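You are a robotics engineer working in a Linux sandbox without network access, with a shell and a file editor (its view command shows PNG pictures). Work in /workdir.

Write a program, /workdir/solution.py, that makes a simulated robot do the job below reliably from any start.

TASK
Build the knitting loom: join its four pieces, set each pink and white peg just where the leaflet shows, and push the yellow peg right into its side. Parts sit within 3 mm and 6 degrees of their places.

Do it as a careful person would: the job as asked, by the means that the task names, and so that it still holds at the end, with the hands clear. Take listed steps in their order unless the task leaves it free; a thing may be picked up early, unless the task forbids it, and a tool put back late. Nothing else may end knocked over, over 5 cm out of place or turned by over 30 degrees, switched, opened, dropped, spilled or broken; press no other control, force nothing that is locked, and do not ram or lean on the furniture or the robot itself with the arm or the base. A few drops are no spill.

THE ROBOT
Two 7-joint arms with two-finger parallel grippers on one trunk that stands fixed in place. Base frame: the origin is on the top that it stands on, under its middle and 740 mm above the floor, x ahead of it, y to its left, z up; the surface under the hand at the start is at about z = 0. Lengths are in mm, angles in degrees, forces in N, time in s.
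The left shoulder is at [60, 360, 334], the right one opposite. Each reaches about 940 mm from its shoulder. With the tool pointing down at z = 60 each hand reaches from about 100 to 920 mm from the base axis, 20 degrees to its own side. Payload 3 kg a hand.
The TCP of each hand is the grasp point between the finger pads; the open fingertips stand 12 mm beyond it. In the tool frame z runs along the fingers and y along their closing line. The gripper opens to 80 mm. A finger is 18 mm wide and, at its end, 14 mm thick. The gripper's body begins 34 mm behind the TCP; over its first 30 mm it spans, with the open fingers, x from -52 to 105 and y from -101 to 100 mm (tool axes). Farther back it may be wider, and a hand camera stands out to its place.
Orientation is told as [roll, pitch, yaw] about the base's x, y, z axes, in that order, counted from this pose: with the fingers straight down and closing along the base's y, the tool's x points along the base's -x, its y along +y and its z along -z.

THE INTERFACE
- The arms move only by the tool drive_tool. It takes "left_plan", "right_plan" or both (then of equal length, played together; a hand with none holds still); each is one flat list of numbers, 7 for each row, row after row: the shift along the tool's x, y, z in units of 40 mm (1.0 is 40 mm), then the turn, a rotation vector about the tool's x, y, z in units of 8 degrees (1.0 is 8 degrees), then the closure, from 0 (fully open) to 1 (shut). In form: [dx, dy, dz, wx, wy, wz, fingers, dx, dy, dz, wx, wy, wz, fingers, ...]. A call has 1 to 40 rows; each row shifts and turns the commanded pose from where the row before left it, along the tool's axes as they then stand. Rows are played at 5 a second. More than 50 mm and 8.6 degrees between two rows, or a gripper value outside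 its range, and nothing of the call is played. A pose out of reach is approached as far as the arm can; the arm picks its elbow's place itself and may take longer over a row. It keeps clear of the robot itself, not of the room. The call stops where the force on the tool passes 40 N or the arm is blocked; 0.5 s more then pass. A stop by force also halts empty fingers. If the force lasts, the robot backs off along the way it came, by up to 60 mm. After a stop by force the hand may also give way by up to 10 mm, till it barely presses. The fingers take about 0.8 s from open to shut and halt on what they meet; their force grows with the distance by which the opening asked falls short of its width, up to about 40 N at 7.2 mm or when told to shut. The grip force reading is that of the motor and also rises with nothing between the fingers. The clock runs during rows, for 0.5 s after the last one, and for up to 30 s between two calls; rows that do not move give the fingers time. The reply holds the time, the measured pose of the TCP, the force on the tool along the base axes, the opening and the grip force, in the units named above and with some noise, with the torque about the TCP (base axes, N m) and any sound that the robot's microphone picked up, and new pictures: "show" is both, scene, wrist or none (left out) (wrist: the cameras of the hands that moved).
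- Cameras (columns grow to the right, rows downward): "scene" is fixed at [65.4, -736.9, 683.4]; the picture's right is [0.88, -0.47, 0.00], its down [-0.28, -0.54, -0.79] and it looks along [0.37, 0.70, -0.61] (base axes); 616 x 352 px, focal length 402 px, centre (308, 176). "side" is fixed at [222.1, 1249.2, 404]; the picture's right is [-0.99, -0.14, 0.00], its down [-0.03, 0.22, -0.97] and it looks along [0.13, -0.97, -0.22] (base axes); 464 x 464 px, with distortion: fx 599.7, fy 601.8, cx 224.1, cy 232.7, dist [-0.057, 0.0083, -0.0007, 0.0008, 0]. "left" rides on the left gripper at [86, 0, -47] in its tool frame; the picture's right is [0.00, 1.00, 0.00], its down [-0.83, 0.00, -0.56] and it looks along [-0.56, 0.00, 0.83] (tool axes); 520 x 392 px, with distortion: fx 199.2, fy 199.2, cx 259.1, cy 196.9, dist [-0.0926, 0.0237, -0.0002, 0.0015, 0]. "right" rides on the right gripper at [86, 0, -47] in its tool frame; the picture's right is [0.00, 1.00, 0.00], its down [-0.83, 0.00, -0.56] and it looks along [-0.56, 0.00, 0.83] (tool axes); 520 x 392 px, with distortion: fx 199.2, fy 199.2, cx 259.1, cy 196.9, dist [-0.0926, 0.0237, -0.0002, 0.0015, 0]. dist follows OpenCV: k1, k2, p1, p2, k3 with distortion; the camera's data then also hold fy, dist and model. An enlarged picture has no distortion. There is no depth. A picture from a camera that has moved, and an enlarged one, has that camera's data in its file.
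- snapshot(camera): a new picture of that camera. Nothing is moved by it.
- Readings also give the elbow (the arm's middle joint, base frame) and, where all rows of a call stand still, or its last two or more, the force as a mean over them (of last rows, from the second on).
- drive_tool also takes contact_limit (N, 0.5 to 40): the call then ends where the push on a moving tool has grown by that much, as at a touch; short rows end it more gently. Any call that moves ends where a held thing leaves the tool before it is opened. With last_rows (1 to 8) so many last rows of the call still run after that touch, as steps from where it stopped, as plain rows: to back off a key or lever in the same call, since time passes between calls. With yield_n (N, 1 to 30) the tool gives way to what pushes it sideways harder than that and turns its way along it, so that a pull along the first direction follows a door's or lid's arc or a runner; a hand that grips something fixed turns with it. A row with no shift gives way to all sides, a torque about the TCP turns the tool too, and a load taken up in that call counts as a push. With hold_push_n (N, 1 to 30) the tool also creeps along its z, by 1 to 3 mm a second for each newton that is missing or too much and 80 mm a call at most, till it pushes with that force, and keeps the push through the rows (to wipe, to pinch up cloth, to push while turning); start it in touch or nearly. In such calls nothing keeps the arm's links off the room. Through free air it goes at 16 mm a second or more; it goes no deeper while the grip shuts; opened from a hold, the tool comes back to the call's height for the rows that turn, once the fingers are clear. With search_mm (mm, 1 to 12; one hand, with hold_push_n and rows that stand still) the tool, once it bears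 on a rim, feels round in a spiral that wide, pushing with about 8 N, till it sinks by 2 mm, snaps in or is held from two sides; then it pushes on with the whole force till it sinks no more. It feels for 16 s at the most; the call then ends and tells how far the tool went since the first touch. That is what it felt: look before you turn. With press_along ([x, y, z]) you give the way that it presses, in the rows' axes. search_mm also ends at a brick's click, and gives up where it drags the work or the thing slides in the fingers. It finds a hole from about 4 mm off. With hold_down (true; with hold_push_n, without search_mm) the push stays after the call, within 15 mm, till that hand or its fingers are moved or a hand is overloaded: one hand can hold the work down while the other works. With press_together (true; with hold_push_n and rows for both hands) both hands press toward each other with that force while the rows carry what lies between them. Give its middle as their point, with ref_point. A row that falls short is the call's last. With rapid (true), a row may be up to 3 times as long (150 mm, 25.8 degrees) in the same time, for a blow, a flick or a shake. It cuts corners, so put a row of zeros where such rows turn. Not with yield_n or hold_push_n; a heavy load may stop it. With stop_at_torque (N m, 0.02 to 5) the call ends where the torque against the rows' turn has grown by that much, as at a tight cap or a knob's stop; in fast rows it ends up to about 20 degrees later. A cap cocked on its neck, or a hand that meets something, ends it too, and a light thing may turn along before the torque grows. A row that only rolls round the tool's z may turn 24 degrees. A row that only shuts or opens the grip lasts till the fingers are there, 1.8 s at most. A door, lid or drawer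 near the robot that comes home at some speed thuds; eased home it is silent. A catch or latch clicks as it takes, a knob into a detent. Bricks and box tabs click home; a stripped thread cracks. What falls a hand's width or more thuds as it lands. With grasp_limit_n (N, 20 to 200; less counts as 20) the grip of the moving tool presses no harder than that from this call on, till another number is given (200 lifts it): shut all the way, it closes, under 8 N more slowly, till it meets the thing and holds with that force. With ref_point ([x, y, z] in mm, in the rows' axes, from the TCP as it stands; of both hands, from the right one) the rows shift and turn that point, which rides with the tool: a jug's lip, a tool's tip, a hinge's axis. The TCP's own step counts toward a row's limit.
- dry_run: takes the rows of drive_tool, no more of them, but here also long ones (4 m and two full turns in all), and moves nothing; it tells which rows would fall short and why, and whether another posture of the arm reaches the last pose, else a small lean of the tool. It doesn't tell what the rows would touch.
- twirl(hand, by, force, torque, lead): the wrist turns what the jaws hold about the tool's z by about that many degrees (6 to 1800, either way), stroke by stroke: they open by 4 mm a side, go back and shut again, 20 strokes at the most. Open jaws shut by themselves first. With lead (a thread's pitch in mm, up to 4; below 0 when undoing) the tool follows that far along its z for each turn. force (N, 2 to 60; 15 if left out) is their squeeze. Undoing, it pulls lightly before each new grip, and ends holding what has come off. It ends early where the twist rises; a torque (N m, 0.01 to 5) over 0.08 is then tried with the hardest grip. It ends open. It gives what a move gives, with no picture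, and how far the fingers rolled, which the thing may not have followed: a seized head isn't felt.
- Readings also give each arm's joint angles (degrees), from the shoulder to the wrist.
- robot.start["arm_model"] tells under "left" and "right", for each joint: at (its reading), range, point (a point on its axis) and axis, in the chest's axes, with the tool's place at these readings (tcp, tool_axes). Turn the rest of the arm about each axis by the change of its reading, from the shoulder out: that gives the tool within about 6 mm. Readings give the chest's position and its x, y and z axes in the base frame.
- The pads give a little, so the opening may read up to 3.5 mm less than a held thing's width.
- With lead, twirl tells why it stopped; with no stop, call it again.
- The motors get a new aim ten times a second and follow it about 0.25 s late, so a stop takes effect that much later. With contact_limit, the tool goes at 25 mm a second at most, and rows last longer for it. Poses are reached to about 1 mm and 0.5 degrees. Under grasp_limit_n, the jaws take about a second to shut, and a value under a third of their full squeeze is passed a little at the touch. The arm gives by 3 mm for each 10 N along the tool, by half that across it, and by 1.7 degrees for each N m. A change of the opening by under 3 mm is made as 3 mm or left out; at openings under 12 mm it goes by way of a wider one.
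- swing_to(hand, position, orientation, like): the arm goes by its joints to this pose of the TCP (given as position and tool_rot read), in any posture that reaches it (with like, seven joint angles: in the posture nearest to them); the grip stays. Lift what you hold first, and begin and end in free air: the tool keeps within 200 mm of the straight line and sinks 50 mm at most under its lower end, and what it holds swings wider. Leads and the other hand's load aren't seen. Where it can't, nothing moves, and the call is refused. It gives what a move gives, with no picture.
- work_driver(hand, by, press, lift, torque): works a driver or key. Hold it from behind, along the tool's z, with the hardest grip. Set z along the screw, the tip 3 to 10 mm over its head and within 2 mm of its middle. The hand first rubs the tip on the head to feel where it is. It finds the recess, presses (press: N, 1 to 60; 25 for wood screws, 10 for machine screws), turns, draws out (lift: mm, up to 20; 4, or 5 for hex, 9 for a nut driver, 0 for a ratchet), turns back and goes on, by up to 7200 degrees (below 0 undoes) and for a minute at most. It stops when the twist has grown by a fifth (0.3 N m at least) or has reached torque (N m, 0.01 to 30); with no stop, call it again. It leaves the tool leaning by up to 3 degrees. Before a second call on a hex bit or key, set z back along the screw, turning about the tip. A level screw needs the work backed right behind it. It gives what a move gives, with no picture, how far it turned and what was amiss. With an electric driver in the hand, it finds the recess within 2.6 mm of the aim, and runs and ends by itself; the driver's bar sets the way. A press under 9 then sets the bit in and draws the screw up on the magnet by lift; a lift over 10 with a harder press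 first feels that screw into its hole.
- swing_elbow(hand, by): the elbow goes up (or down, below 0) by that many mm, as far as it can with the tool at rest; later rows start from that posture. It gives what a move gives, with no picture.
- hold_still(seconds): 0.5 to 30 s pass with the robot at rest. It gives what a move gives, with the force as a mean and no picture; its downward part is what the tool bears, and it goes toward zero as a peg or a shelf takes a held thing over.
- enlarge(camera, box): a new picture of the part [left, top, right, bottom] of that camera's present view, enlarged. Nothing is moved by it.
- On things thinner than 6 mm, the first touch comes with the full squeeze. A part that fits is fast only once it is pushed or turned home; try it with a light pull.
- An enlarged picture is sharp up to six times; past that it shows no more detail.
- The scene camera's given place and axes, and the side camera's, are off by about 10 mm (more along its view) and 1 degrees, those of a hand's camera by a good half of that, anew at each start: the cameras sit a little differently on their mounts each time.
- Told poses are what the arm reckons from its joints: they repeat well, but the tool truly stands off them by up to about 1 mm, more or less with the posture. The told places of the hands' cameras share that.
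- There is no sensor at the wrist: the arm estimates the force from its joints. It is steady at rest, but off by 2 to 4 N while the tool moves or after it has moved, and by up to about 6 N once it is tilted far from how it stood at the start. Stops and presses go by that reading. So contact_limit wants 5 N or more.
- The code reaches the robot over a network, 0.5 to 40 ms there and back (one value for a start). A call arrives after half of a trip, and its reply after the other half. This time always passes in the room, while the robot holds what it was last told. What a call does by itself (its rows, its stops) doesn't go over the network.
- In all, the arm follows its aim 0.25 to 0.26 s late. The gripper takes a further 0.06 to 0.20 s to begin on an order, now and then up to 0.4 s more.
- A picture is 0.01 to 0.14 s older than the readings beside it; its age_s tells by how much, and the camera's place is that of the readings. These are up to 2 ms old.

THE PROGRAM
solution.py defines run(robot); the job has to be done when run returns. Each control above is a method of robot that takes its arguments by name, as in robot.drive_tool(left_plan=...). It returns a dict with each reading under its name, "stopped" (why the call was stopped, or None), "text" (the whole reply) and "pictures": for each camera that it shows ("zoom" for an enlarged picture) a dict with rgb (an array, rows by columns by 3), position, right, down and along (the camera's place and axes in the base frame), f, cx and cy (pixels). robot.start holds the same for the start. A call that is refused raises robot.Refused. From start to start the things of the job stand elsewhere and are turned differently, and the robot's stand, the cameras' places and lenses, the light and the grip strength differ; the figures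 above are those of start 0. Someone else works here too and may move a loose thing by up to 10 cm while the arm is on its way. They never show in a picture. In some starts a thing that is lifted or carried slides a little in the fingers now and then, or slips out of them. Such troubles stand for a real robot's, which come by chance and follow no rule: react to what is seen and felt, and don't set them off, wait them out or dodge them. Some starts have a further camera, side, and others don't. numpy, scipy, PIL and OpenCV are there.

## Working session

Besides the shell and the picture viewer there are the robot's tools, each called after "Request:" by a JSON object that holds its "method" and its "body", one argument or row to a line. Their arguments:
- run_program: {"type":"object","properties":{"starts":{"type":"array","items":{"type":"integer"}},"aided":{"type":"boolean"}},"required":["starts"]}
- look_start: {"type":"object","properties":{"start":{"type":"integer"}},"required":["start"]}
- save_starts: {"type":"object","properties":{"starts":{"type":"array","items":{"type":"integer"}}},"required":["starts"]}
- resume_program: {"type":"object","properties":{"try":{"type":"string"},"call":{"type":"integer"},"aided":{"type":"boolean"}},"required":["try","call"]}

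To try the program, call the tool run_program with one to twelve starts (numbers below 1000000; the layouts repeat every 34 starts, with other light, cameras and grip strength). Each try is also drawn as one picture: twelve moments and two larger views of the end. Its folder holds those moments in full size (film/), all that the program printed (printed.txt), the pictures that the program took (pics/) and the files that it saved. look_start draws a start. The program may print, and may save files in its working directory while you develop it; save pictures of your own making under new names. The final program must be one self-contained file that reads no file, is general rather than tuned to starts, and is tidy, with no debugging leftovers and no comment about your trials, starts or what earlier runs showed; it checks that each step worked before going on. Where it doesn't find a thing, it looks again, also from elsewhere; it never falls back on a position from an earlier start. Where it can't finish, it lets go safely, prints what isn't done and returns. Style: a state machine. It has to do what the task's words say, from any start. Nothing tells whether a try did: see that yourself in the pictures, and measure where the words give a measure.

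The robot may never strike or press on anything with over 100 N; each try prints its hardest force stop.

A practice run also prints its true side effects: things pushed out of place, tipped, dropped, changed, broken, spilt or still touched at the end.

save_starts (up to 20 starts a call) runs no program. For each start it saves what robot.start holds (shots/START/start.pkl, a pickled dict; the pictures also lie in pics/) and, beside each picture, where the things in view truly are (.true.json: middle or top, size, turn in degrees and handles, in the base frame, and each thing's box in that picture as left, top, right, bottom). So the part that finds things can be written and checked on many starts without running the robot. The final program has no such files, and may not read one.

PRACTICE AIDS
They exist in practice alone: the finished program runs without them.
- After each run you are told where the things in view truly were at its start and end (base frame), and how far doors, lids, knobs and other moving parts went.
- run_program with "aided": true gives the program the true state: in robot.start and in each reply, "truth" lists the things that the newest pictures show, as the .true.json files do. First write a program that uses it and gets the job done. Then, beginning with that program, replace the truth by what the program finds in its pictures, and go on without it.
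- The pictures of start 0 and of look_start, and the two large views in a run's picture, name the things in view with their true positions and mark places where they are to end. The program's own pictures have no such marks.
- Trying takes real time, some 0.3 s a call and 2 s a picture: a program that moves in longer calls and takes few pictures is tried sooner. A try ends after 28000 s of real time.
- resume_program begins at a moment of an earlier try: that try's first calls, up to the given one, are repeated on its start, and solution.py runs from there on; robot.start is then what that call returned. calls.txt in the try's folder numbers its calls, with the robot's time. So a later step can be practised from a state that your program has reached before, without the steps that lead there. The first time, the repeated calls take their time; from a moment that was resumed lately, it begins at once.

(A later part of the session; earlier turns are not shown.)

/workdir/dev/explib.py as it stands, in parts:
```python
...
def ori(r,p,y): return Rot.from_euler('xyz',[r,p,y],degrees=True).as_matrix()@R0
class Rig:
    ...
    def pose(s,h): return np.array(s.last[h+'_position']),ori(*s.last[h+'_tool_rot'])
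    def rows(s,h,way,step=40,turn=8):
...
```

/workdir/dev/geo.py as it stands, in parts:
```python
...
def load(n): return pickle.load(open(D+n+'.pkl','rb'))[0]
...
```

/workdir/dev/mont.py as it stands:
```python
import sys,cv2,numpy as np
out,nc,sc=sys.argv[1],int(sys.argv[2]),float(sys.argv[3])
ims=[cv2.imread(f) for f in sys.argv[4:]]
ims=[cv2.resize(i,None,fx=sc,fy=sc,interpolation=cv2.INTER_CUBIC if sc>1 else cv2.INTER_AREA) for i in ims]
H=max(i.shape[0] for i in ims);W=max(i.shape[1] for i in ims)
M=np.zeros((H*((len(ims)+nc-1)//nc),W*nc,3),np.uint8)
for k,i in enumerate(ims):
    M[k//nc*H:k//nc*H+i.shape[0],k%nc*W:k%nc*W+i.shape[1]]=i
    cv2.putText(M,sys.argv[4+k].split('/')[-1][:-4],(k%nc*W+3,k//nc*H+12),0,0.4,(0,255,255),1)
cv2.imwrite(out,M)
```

View /workdir/pics/m.png

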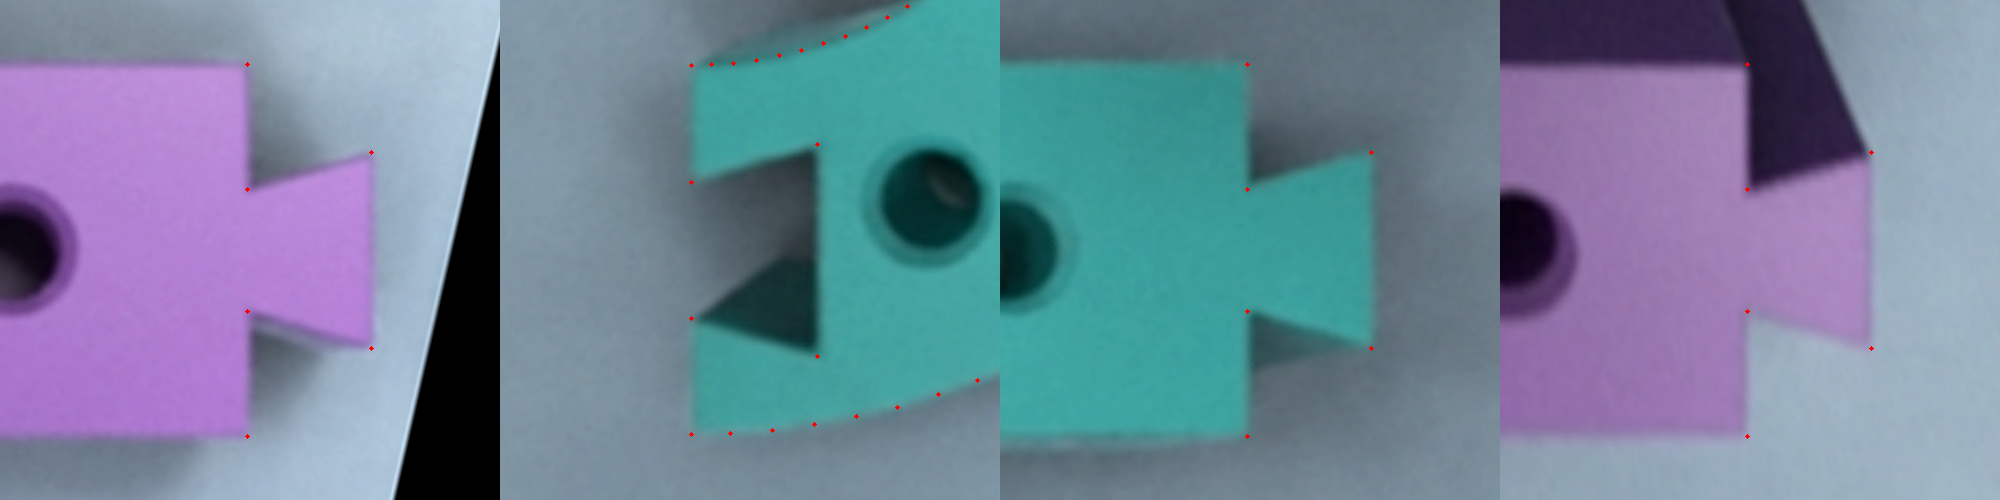

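```bash
cd /workdir
cat dev/explib.py - > solution.py <<'E'
def run(robot):
    g=Rig(robot)
    def go(h,az,r=330,z=460,pitch=30):
        sg=1 if h=='right' else -1
        R=ori(0,pitch,sg*az); a=np.radians(sg*az)
        cam=np.array([60+r*np.cos(a),-sg*360+r*np.sin(a),z])
        try: g.last=robot.swing_to(hand=h,position=[float(x) for x in cam-R@[85.8,0,-47.3]],orientation=[0,pitch,sg*az],like=[az,0,0,110,0,100,0])
        except robot.Refused as e: print('REF',h,az,e)
        if g.last['stopped']: print(g.last['stopped'])
    def shoot(h,az):
        pics=[robot.snapshot(camera=h)['pictures'][h]]
        for b in ([60,30,270,188],[250,30,460,188],[60,170,270,328],[250,170,460,328]):
            pics.append(robot.enlarge(camera=h,box=b)['pictures']['zoom'])
        pickle.dump((pics,{k:v for k,v in g.last.items() if k!='pictures'}),open(f'sv_{h}{az}.pkl','wb'))
    for h in ('left','right'):
        p,R=g.pose(h); g.last=robot.drive_tool(**{h+'_plan':[float(x) for r in g.rows(h,[([p[0],p[1],380],R)]) for x in r]})
    go('left',-60); shoot('left',-60)
    for az in (-70,-10,50): go('right',az); shoot('right',az)
    go('right',-60)
    for az in (-5,50): go('left',az); shoot('left',az)
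E
```

```text
(no output)
```

Request:
{"method": "run_program", "body": {
  "starts": [0,4,14,23]
}}

```text
start 0: the program ran to its end; ended at 22 s after 39 calls; force stops 0; side effects: none; picture: runs/009_start0/film.png
truly, at the start (base frame, mm): knitting loom bar middle [207.0, -142.0, 11.0], turned -75.0 degrees; knitting loom bar middle [363.0, 153.0, 11.0], turned -160.0 degrees; knitting loom bend middle [272.0, -12.0, 11.0], turned -94.0 degrees; knitting loom bend middle [427.0, -106.0, 11.0], turned -80.0 degrees; loom peg middle [308.0, 336.0, 26.0], turned -92.0 degrees; loom peg middle [364.0, 316.0, 36.0], turned -118.0 degrees; loom peg middle [439.0, 380.0, 6.0], turned 162.0 degrees; loom peg middle [402.0, 296.0, 36.0], turned -118.0 degrees; loom peg middle [462.0, 314.0, 36.0], turned -118.0 degrees; loom peg middle [410.0, 235.0, 6.0], turned 152.0 degrees; loom peg middle [530.0, 295.0, 26.0], turned 170.0 degrees; loom peg middle [228.0, -239.0, 26.0], turned 178.0 degrees; loom peg middle [250.0, -349.0, 26.0], turned 96.0 degrees; loom peg middle [432.0, -291.0, 26.0], turned 61.0 degrees; loom peg middle [408.0, -355.0, 36.0], turned -111.0 degrees; loom peg middle [465.0, -330.0, 36.0], turned -111.0 degrees
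truly, at the end (base frame, mm): knitting loom bar middle [207.0, -142.0, 11.0], turned -75.0 degrees; knitting loom bar middle [363.0, 153.0, 11.0], turned -160.0 degrees; knitting loom bend middle [272.0, -12.0, 11.0], turned -94.0 degrees; knitting loom bend middle [427.0, -106.0, 11.0], turned -80.0 degrees; loom peg middle [308.0, 336.0, 26.0], turned -92.0 degrees; loom peg middle [364.0, 316.0, 36.0], turned -118.0 degrees; loom peg middle [439.0, 380.0, 6.0], turned 162.0 degrees; loom peg middle [402.0, 296.0, 36.0], turned -118.0 degrees; loom peg middle [462.0, 314.0, 36.0], turned -118.0 degrees; loom peg middle [410.0, 235.0, 6.0], turned 152.0 degrees; loom peg middle [530.0, 295.0, 26.0], turned 170.0 degrees; loom peg middle [228.0, -239.0, 26.0], turned 178.0 degrees; loom peg middle [250.0, -349.0, 26.0], turned 96.0 degrees; loom peg middle [432.0, -291.0, 26.0], turned 61.0 degrees; loom peg middle [408.0, -355.0, 36.0], turned -111.0 degrees; loom peg middle [465.0, -330.0, 36.0], turned -111.0 degrees

start 4: the program ran to its end; ended at 22 s after 39 calls; force stops 0; side effects: none; picture: runs/009_start4/film.png
truly, at the start (base frame, mm): knitting loom bar middle [187.0, -614.0, 11.0], turned 130.0 degrees; knitting loom bar middle [365.0, -541.0, 11.0], turned -15.0 degrees; knitting loom bend middle [345.0, -335.0, 11.0], turned -142.0 degrees; knitting loom bend middle [354.0, -676.0, 11.0], turned 7.0 degrees; loom peg middle [114.0, -220.0, 26.0], turned 128.0 degrees; loom peg middle [288.0, -180.0, 36.0], turned -103.0 degrees; loom peg middle [341.0, -147.0, 36.0], turned -103.0 degrees; loom peg middle [330.0, -190.0, 36.0], turned -103.0 degrees; loom peg middle [383.0, -157.0, 36.0], turned -103.0 degrees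; loom peg middle [373.0, -200.0, 36.0], turned -103.0 degrees; loom peg middle [426.0, -168.0, 36.0], turned -103.0 degrees; loom peg middle [283.0, -843.0, 36.0], turned -78.0 degrees; loom peg middle [159.0, -793.0, 26.0], turned -92.0 degrees; loom peg middle [326.0, -834.0, 36.0], turned -78.0 degrees; loom peg middle [336.0, -877.0, 36.0], turned -78.0 degrees; loom peg middle [369.0, -825.0, 36.0], turned -78.0 degrees
truly, at the end (base frame, mm): knitting loom bar middle [187.0, -614.0, 11.0], turned 130.0 degrees; knitting loom bar middle [365.0, -541.0, 11.0], turned -15.0 degrees; knitting loom bend middle [345.0, -335.0, 11.0], turned -142.0 degrees; knitting loom bend middle [354.0, -676.0, 11.0], turned 7.0 degrees; loom peg middle [114.0, -220.0, 26.0], turned 128.0 degrees; loom peg middle [288.0, -180.0, 36.0], turned -103.0 degrees; loom peg middle [341.0, -147.0, 36.0], turned -103.0 degrees; loom peg middle [330.0, -190.0, 36.0], turned -103.0 degrees; loom peg middle [383.0, -157.0, 36.0], turned -103.0 degrees; loom peg middle [373.0, -200.0, 36.0], turned -103.0 degrees; loom peg middle [426.0, -168.0, 36.0], turned -103.0 degrees; loom peg middle [283.0, -843.0, 36.0], turned -78.0 degrees; loom peg middle [159.0, -793.0, 26.0], turned -92.0 degrees; loom peg middle [326.0, -834.0, 36.0], turned -78.0 degrees; loom peg middle [336.0, -877.0, 36.0], turned -78.0 degrees; loom peg middle [369.0, -825.0, 36.0], turned -78.0 degrees

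start 14: the program ran to its end; ended at 22 s after 39 calls; force stops 1, the hardest at 40 N; side effects: none; picture: runs/009_start14/film.png
truly, at the start (base frame, mm): knitting loom bar middle [117.0, -179.0, 11.0], turned 71.0 degrees; knitting loom bar middle [239.0, -461.0, 11.0], turned -114.0 degrees; knitting loom bend middle [330.0, -187.0, 11.0], turned -98.0 degrees; knitting loom bend middle [437.0, -360.0, 11.0], turned -43.0 degrees; loom peg middle [182.0, -6.0, 26.0], turned 63.0 degrees; loom peg middle [308.0, -12.0, 36.0], turned -80.0 degrees; loom peg middle [343.0, 38.0, 36.0], turned -80.0 degrees; loom peg middle [351.0, -5.0, 36.0], turned -80.0 degrees; loom peg middle [387.0, 46.0, 36.0], turned -80.0 degrees; loom peg middle [453.0, -112.0, 26.0], turned 44.0 degrees; loom peg middle [430.0, 54.0, 36.0], turned -80.0 degrees; loom peg middle [186.0, -608.0, 6.0], turned 86.0 degrees; loom peg middle [107.0, -677.0, 26.0], turned 150.0 degrees; loom peg middle [283.0, -546.0, 6.0], turned 175.0 degrees; loom peg middle [278.0, -634.0, 36.0], turned -91.0 degrees; loom peg middle [338.0, -451.0, 26.0], turned -77.0 degrees
truly, at the end (base frame, mm): knitting loom bar middle [117.0, -179.0, 11.0], turned 71.0 degrees; knitting loom bar middle [239.0, -461.0, 11.0], turned -114.0 degrees; knitting loom bend middle [330.0, -187.0, 11.0], turned -98.0 degrees; knitting loom bend middle [437.0, -360.0, 11.0], turned -43.0 degrees; loom peg middle [182.0, -6.0, 26.0], turned 63.0 degrees; loom peg middle [308.0, -12.0, 36.0], turned -80.0 degrees; loom peg middle [343.0, 38.0, 36.0], turned -80.0 degrees; loom peg middle [351.0, -5.0, 36.0], turned -80.0 degrees; loom peg middle [387.0, 46.0, 36.0], turned -80.0 degrees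; loom peg middle [453.0, -112.0, 26.0], turned 44.0 degrees; loom peg middle [430.0, 54.0, 36.0], turned -80.0 degrees; loom peg middle [186.0, -608.0, 6.0], turned 86.0 degrees; loom peg middle [107.0, -677.0, 26.0], turned 150.0 degrees; loom peg middle [283.0, -546.0, 6.0], turned 175.0 degrees; loom peg middle [278.0, -634.0, 36.0], turned -91.0 degrees; loom peg middle [338.0, -451.0, 26.0], turned -77.0 degrees
stopped (left hand): the force on the tool passed its limit at 40 N (the readings are from after the stop); the commanded pose is now the measured one

start 23: the program ran to its end; ended at 23 s after 39 calls; force stops 0; side effects: none; picture: runs/009_start23/film.png
truly, at the start (base frame, mm): knitting loom bar middle [75.0, -697.0, 11.0], turned -103.0 degrees; knitting loom bar middle [336.0, -477.0, 11.0], turned -68.0 degrees; knitting loom bend middle [87.0, -513.0, 11.0], turned 51.0 degrees; knitting loom bend middle [317.0, -348.0, 11.0], turned 90.0 degrees; loom peg middle [181.0, -130.0, 26.0], turned 112.0 degrees; loom peg middle [121.0, -224.0, 36.0], turned -102.0 degrees; loom peg middle [173.0, -190.0, 36.0], turned -102.0 degrees; loom peg middle [164.0, -233.0, 36.0], turned -102.0 degrees; loom peg middle [216.0, -199.0, 36.0], turned -102.0 degrees; loom peg middle [316.0, -178.0, 26.0], turned -154.0 degrees; loom peg middle [259.0, -208.0, 36.0], turned -102.0 degrees; loom peg middle [191.0, -556.0, 26.0], turned -137.0 degrees; loom peg middle [147.0, -753.0, 26.0], turned -85.0 degrees; loom peg middle [274.0, -690.0, 26.0], turned 12.0 degrees; loom peg middle [287.0, -828.0, 36.0], turned -104.0 degrees; loom peg middle [340.0, -796.0, 36.0], turned -104.0 degrees
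truly, at the end (base frame, mm): knitting loom bar middle [75.0, -697.0, 11.0], turned -103.0 degrees; knitting loom bar middle [336.0, -477.0, 11.0], turned -68.0 degrees; knitting loom bend middle [87.0, -513.0, 11.0], turned 51.0 degrees; knitting loom bend middle [317.0, -348.0, 11.0], turned 90.0 degrees; loom peg middle [181.0, -130.0, 26.0], turned 112.0 degrees; loom peg middle [121.0, -224.0, 36.0], turned -102.0 degrees; loom peg middle [173.0, -190.0, 36.0], turned -102.0 degrees; loom peg middle [164.0, -233.0, 36.0], turned -102.0 degrees; loom peg middle [216.0, -199.0, 36.0], turned -102.0 degrees; loom peg middle [316.0, -178.0, 26.0], turned -154.0 degrees; loom peg middle [259.0, -208.0, 36.0], turned -102.0 degrees; loom peg middle [191.0, -556.0, 26.0], turned -137.0 degrees; loom peg middle [147.0, -753.0, 26.0], turned -85.0 degrees; loom peg middle [274.0, -690.0, 26.0], turned 12.0 degrees; loom peg middle [287.0, -828.0, 36.0], turned -104.0 degrees; loom peg middle [340.0, -796.0, 36.0], turned -104.0 degrees
```

```bash
cd /workdir; ls runs; cat > /tmp/a.py <<'E'
import pickle,glob,cv2,numpy as np,sys
rows=[]
for d in sys.argv[1:]:
    rows.append(np.hstack([pickle.load(open(f'{d}/sv_{n}.pkl','rb'))[0][0]['rgb'][::-1,::-1,::-1] for n in ['left-60','left-5','left50','right50','right-10','right-70']]))
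cv2.imwrite('pics/m.png',cv2.resize(np.vstack(rows),None,fx=.64,fy=.64,interpolation=cv2.INTER_AREA))
E
python3 /tmp/a.py runs/009* runs/010* runs/011* runs/012*
```

```text
003_start11
004_start11
005_start11
006_start11
007_start11
008_start11
009_start0
009_start14
009_start23
009_start4Traceback (most recent call last):
  File "/tmp/a.py", line 4, in <module>
    rows.append(np.hstack([pickle.load(open(f'{d}/sv_{n}.pkl','rb'))[0][0]['rgb'][::-1,::-1,::-1] for n in ['left-60','left-5','left50','right50','right-10','right-70']]))
                                       ~~~~^^^^^^^^^^^^^^^^^^^^^^^^
FileNotFoundError: [Errno 2] No such file or directory: 'runs/010*/sv_left-60.pkl'
```

View /workdir/pics/m.png

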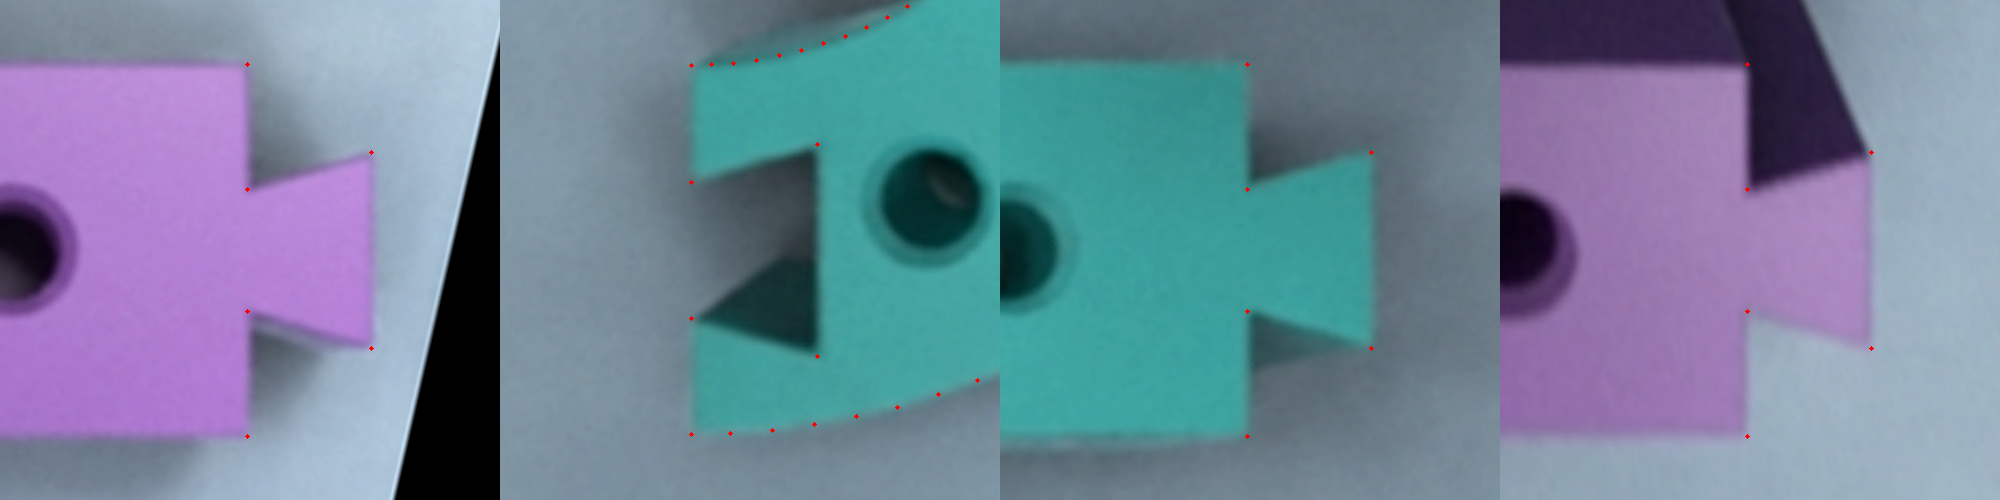

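```bash
cd /workdir; python3 /tmp/a.py runs/009*; head -5 runs/009_start14/calls.txt; ls runs/009_start14/film; python3 dev/mont.py pics/m2.png 4 0.7 runs/009_start14/film/0[0-3]*
```

```text
1 1.2 s drive_tool
2 2.3 s drive_tool
3 3.7 s swing_to
4 3.7 s snapshot
5 3.8 s enlarge
00_0s.png
01_0s.png
02_6s.png
03_6s.png
04_6s.png
05_11s.png
06_11s.png
07_18s.png
08_18s.png
09_18s.png
10_22s.png
11_22s.png
```

View /workdir/pics/m.png

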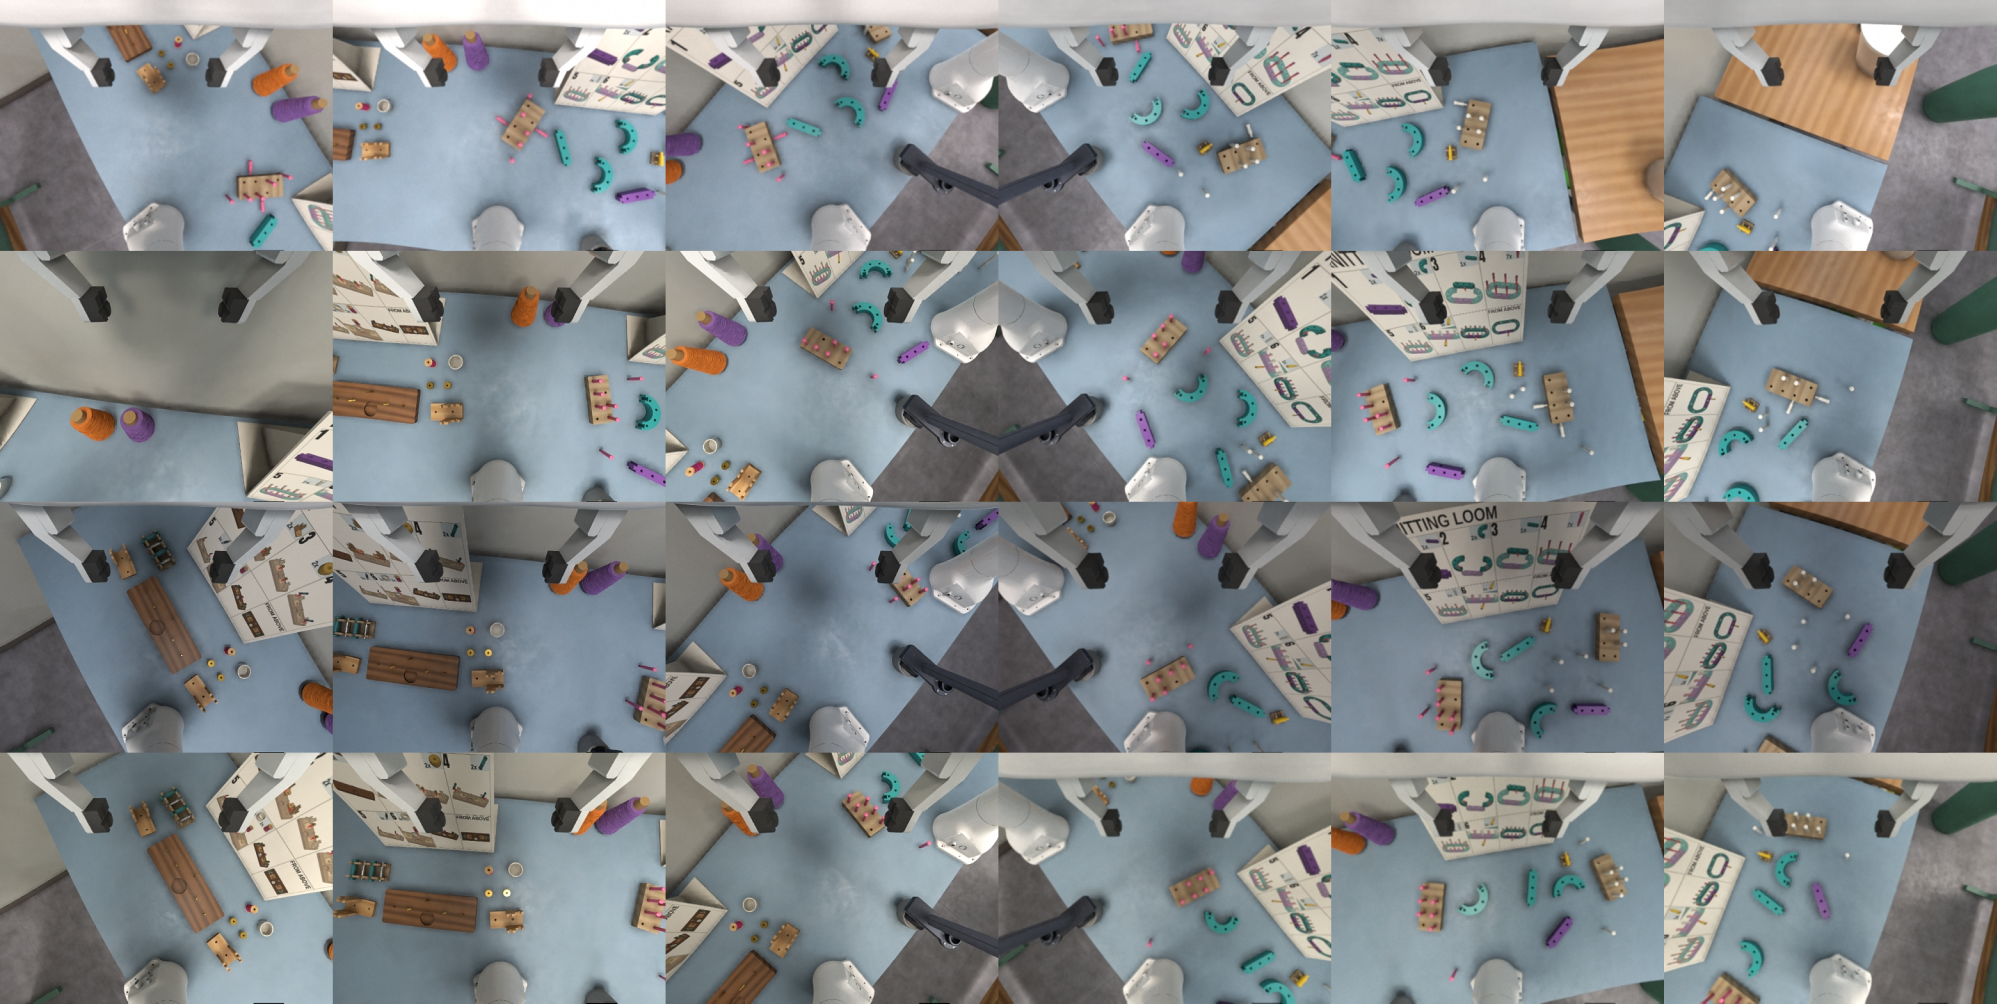

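View /workdir/pics/m2.png

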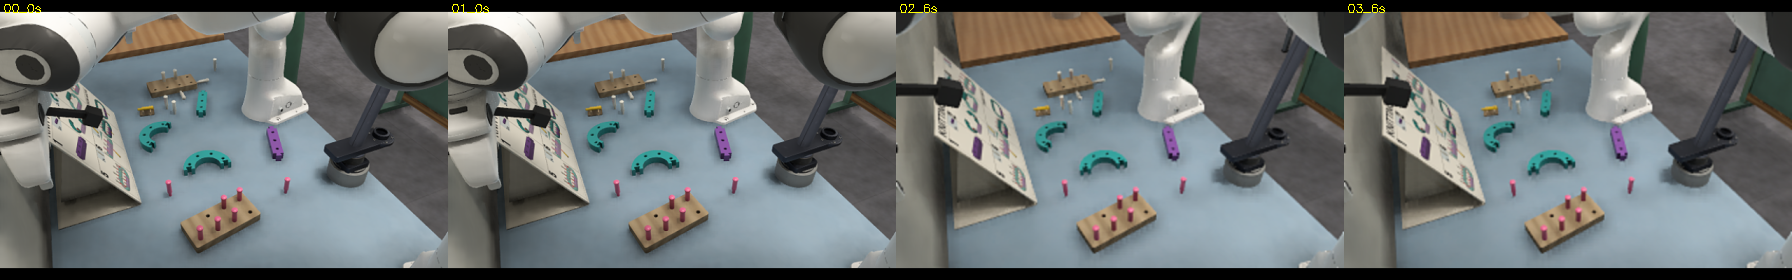

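```bash
cd /workdir
cat dev/explib.py - > solution.py <<'E'
def run(robot):
    g=Rig(robot)
    def go(h,az,r=320,z=470,pitch=25):
        sg=1 if h=='right' else -1
        R=ori(0,pitch,sg*az); a=np.radians(sg*az)
        cam=np.array([60+r*np.cos(a),-sg*360+r*np.sin(a),z])
        try: g.last=robot.swing_to(hand=h,position=[float(x) for x in cam-R@[85.8,0,-47.3]],orientation=[0,pitch,sg*az],like=[az,0,0,110,0,100,0])
        except robot.Refused as e: print('REF',h,az,e)
        if g.last['stopped']: print(g.last['stopped'])
    def shoot(h,az):
        pics=[robot.snapshot(camera=h)['pictures'][h]]
        for b in ([30,0,270,181],[250,0,490,181],[30,160,270,341],[250,160,490,341]):
            pics.append(robot.enlarge(camera=h,box=b)['pictures']['zoom'])
        for p in pics: p['rgb']=None
        pickle.dump((pics,{k:v for k,v in g.last.items() if k!='pictures'}),open(f'sv_{h}{az}.pkl','wb'))
    for h in ('left','right'):
        p,R=g.pose(h); b=np.array([60,360 if h=='left' else -360]); q=b+(p[:2]-b)/np.linalg.norm(p[:2]-b)*400
        g.last=robot.drive_tool(**{h+'_plan':[float(x) for r in g.rows(h,[([p[0],p[1],380],R),([*q,380],R)]) for x in r]})
    go('left',-45)
    for az in (-80,-45,-10,25,60): go('right',az); shoot('right',az)
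    go('right',-45)
    for az in (-45,-10,25,60): go('left',az); shoot('left',az)
E
```

```text
(no output)
```

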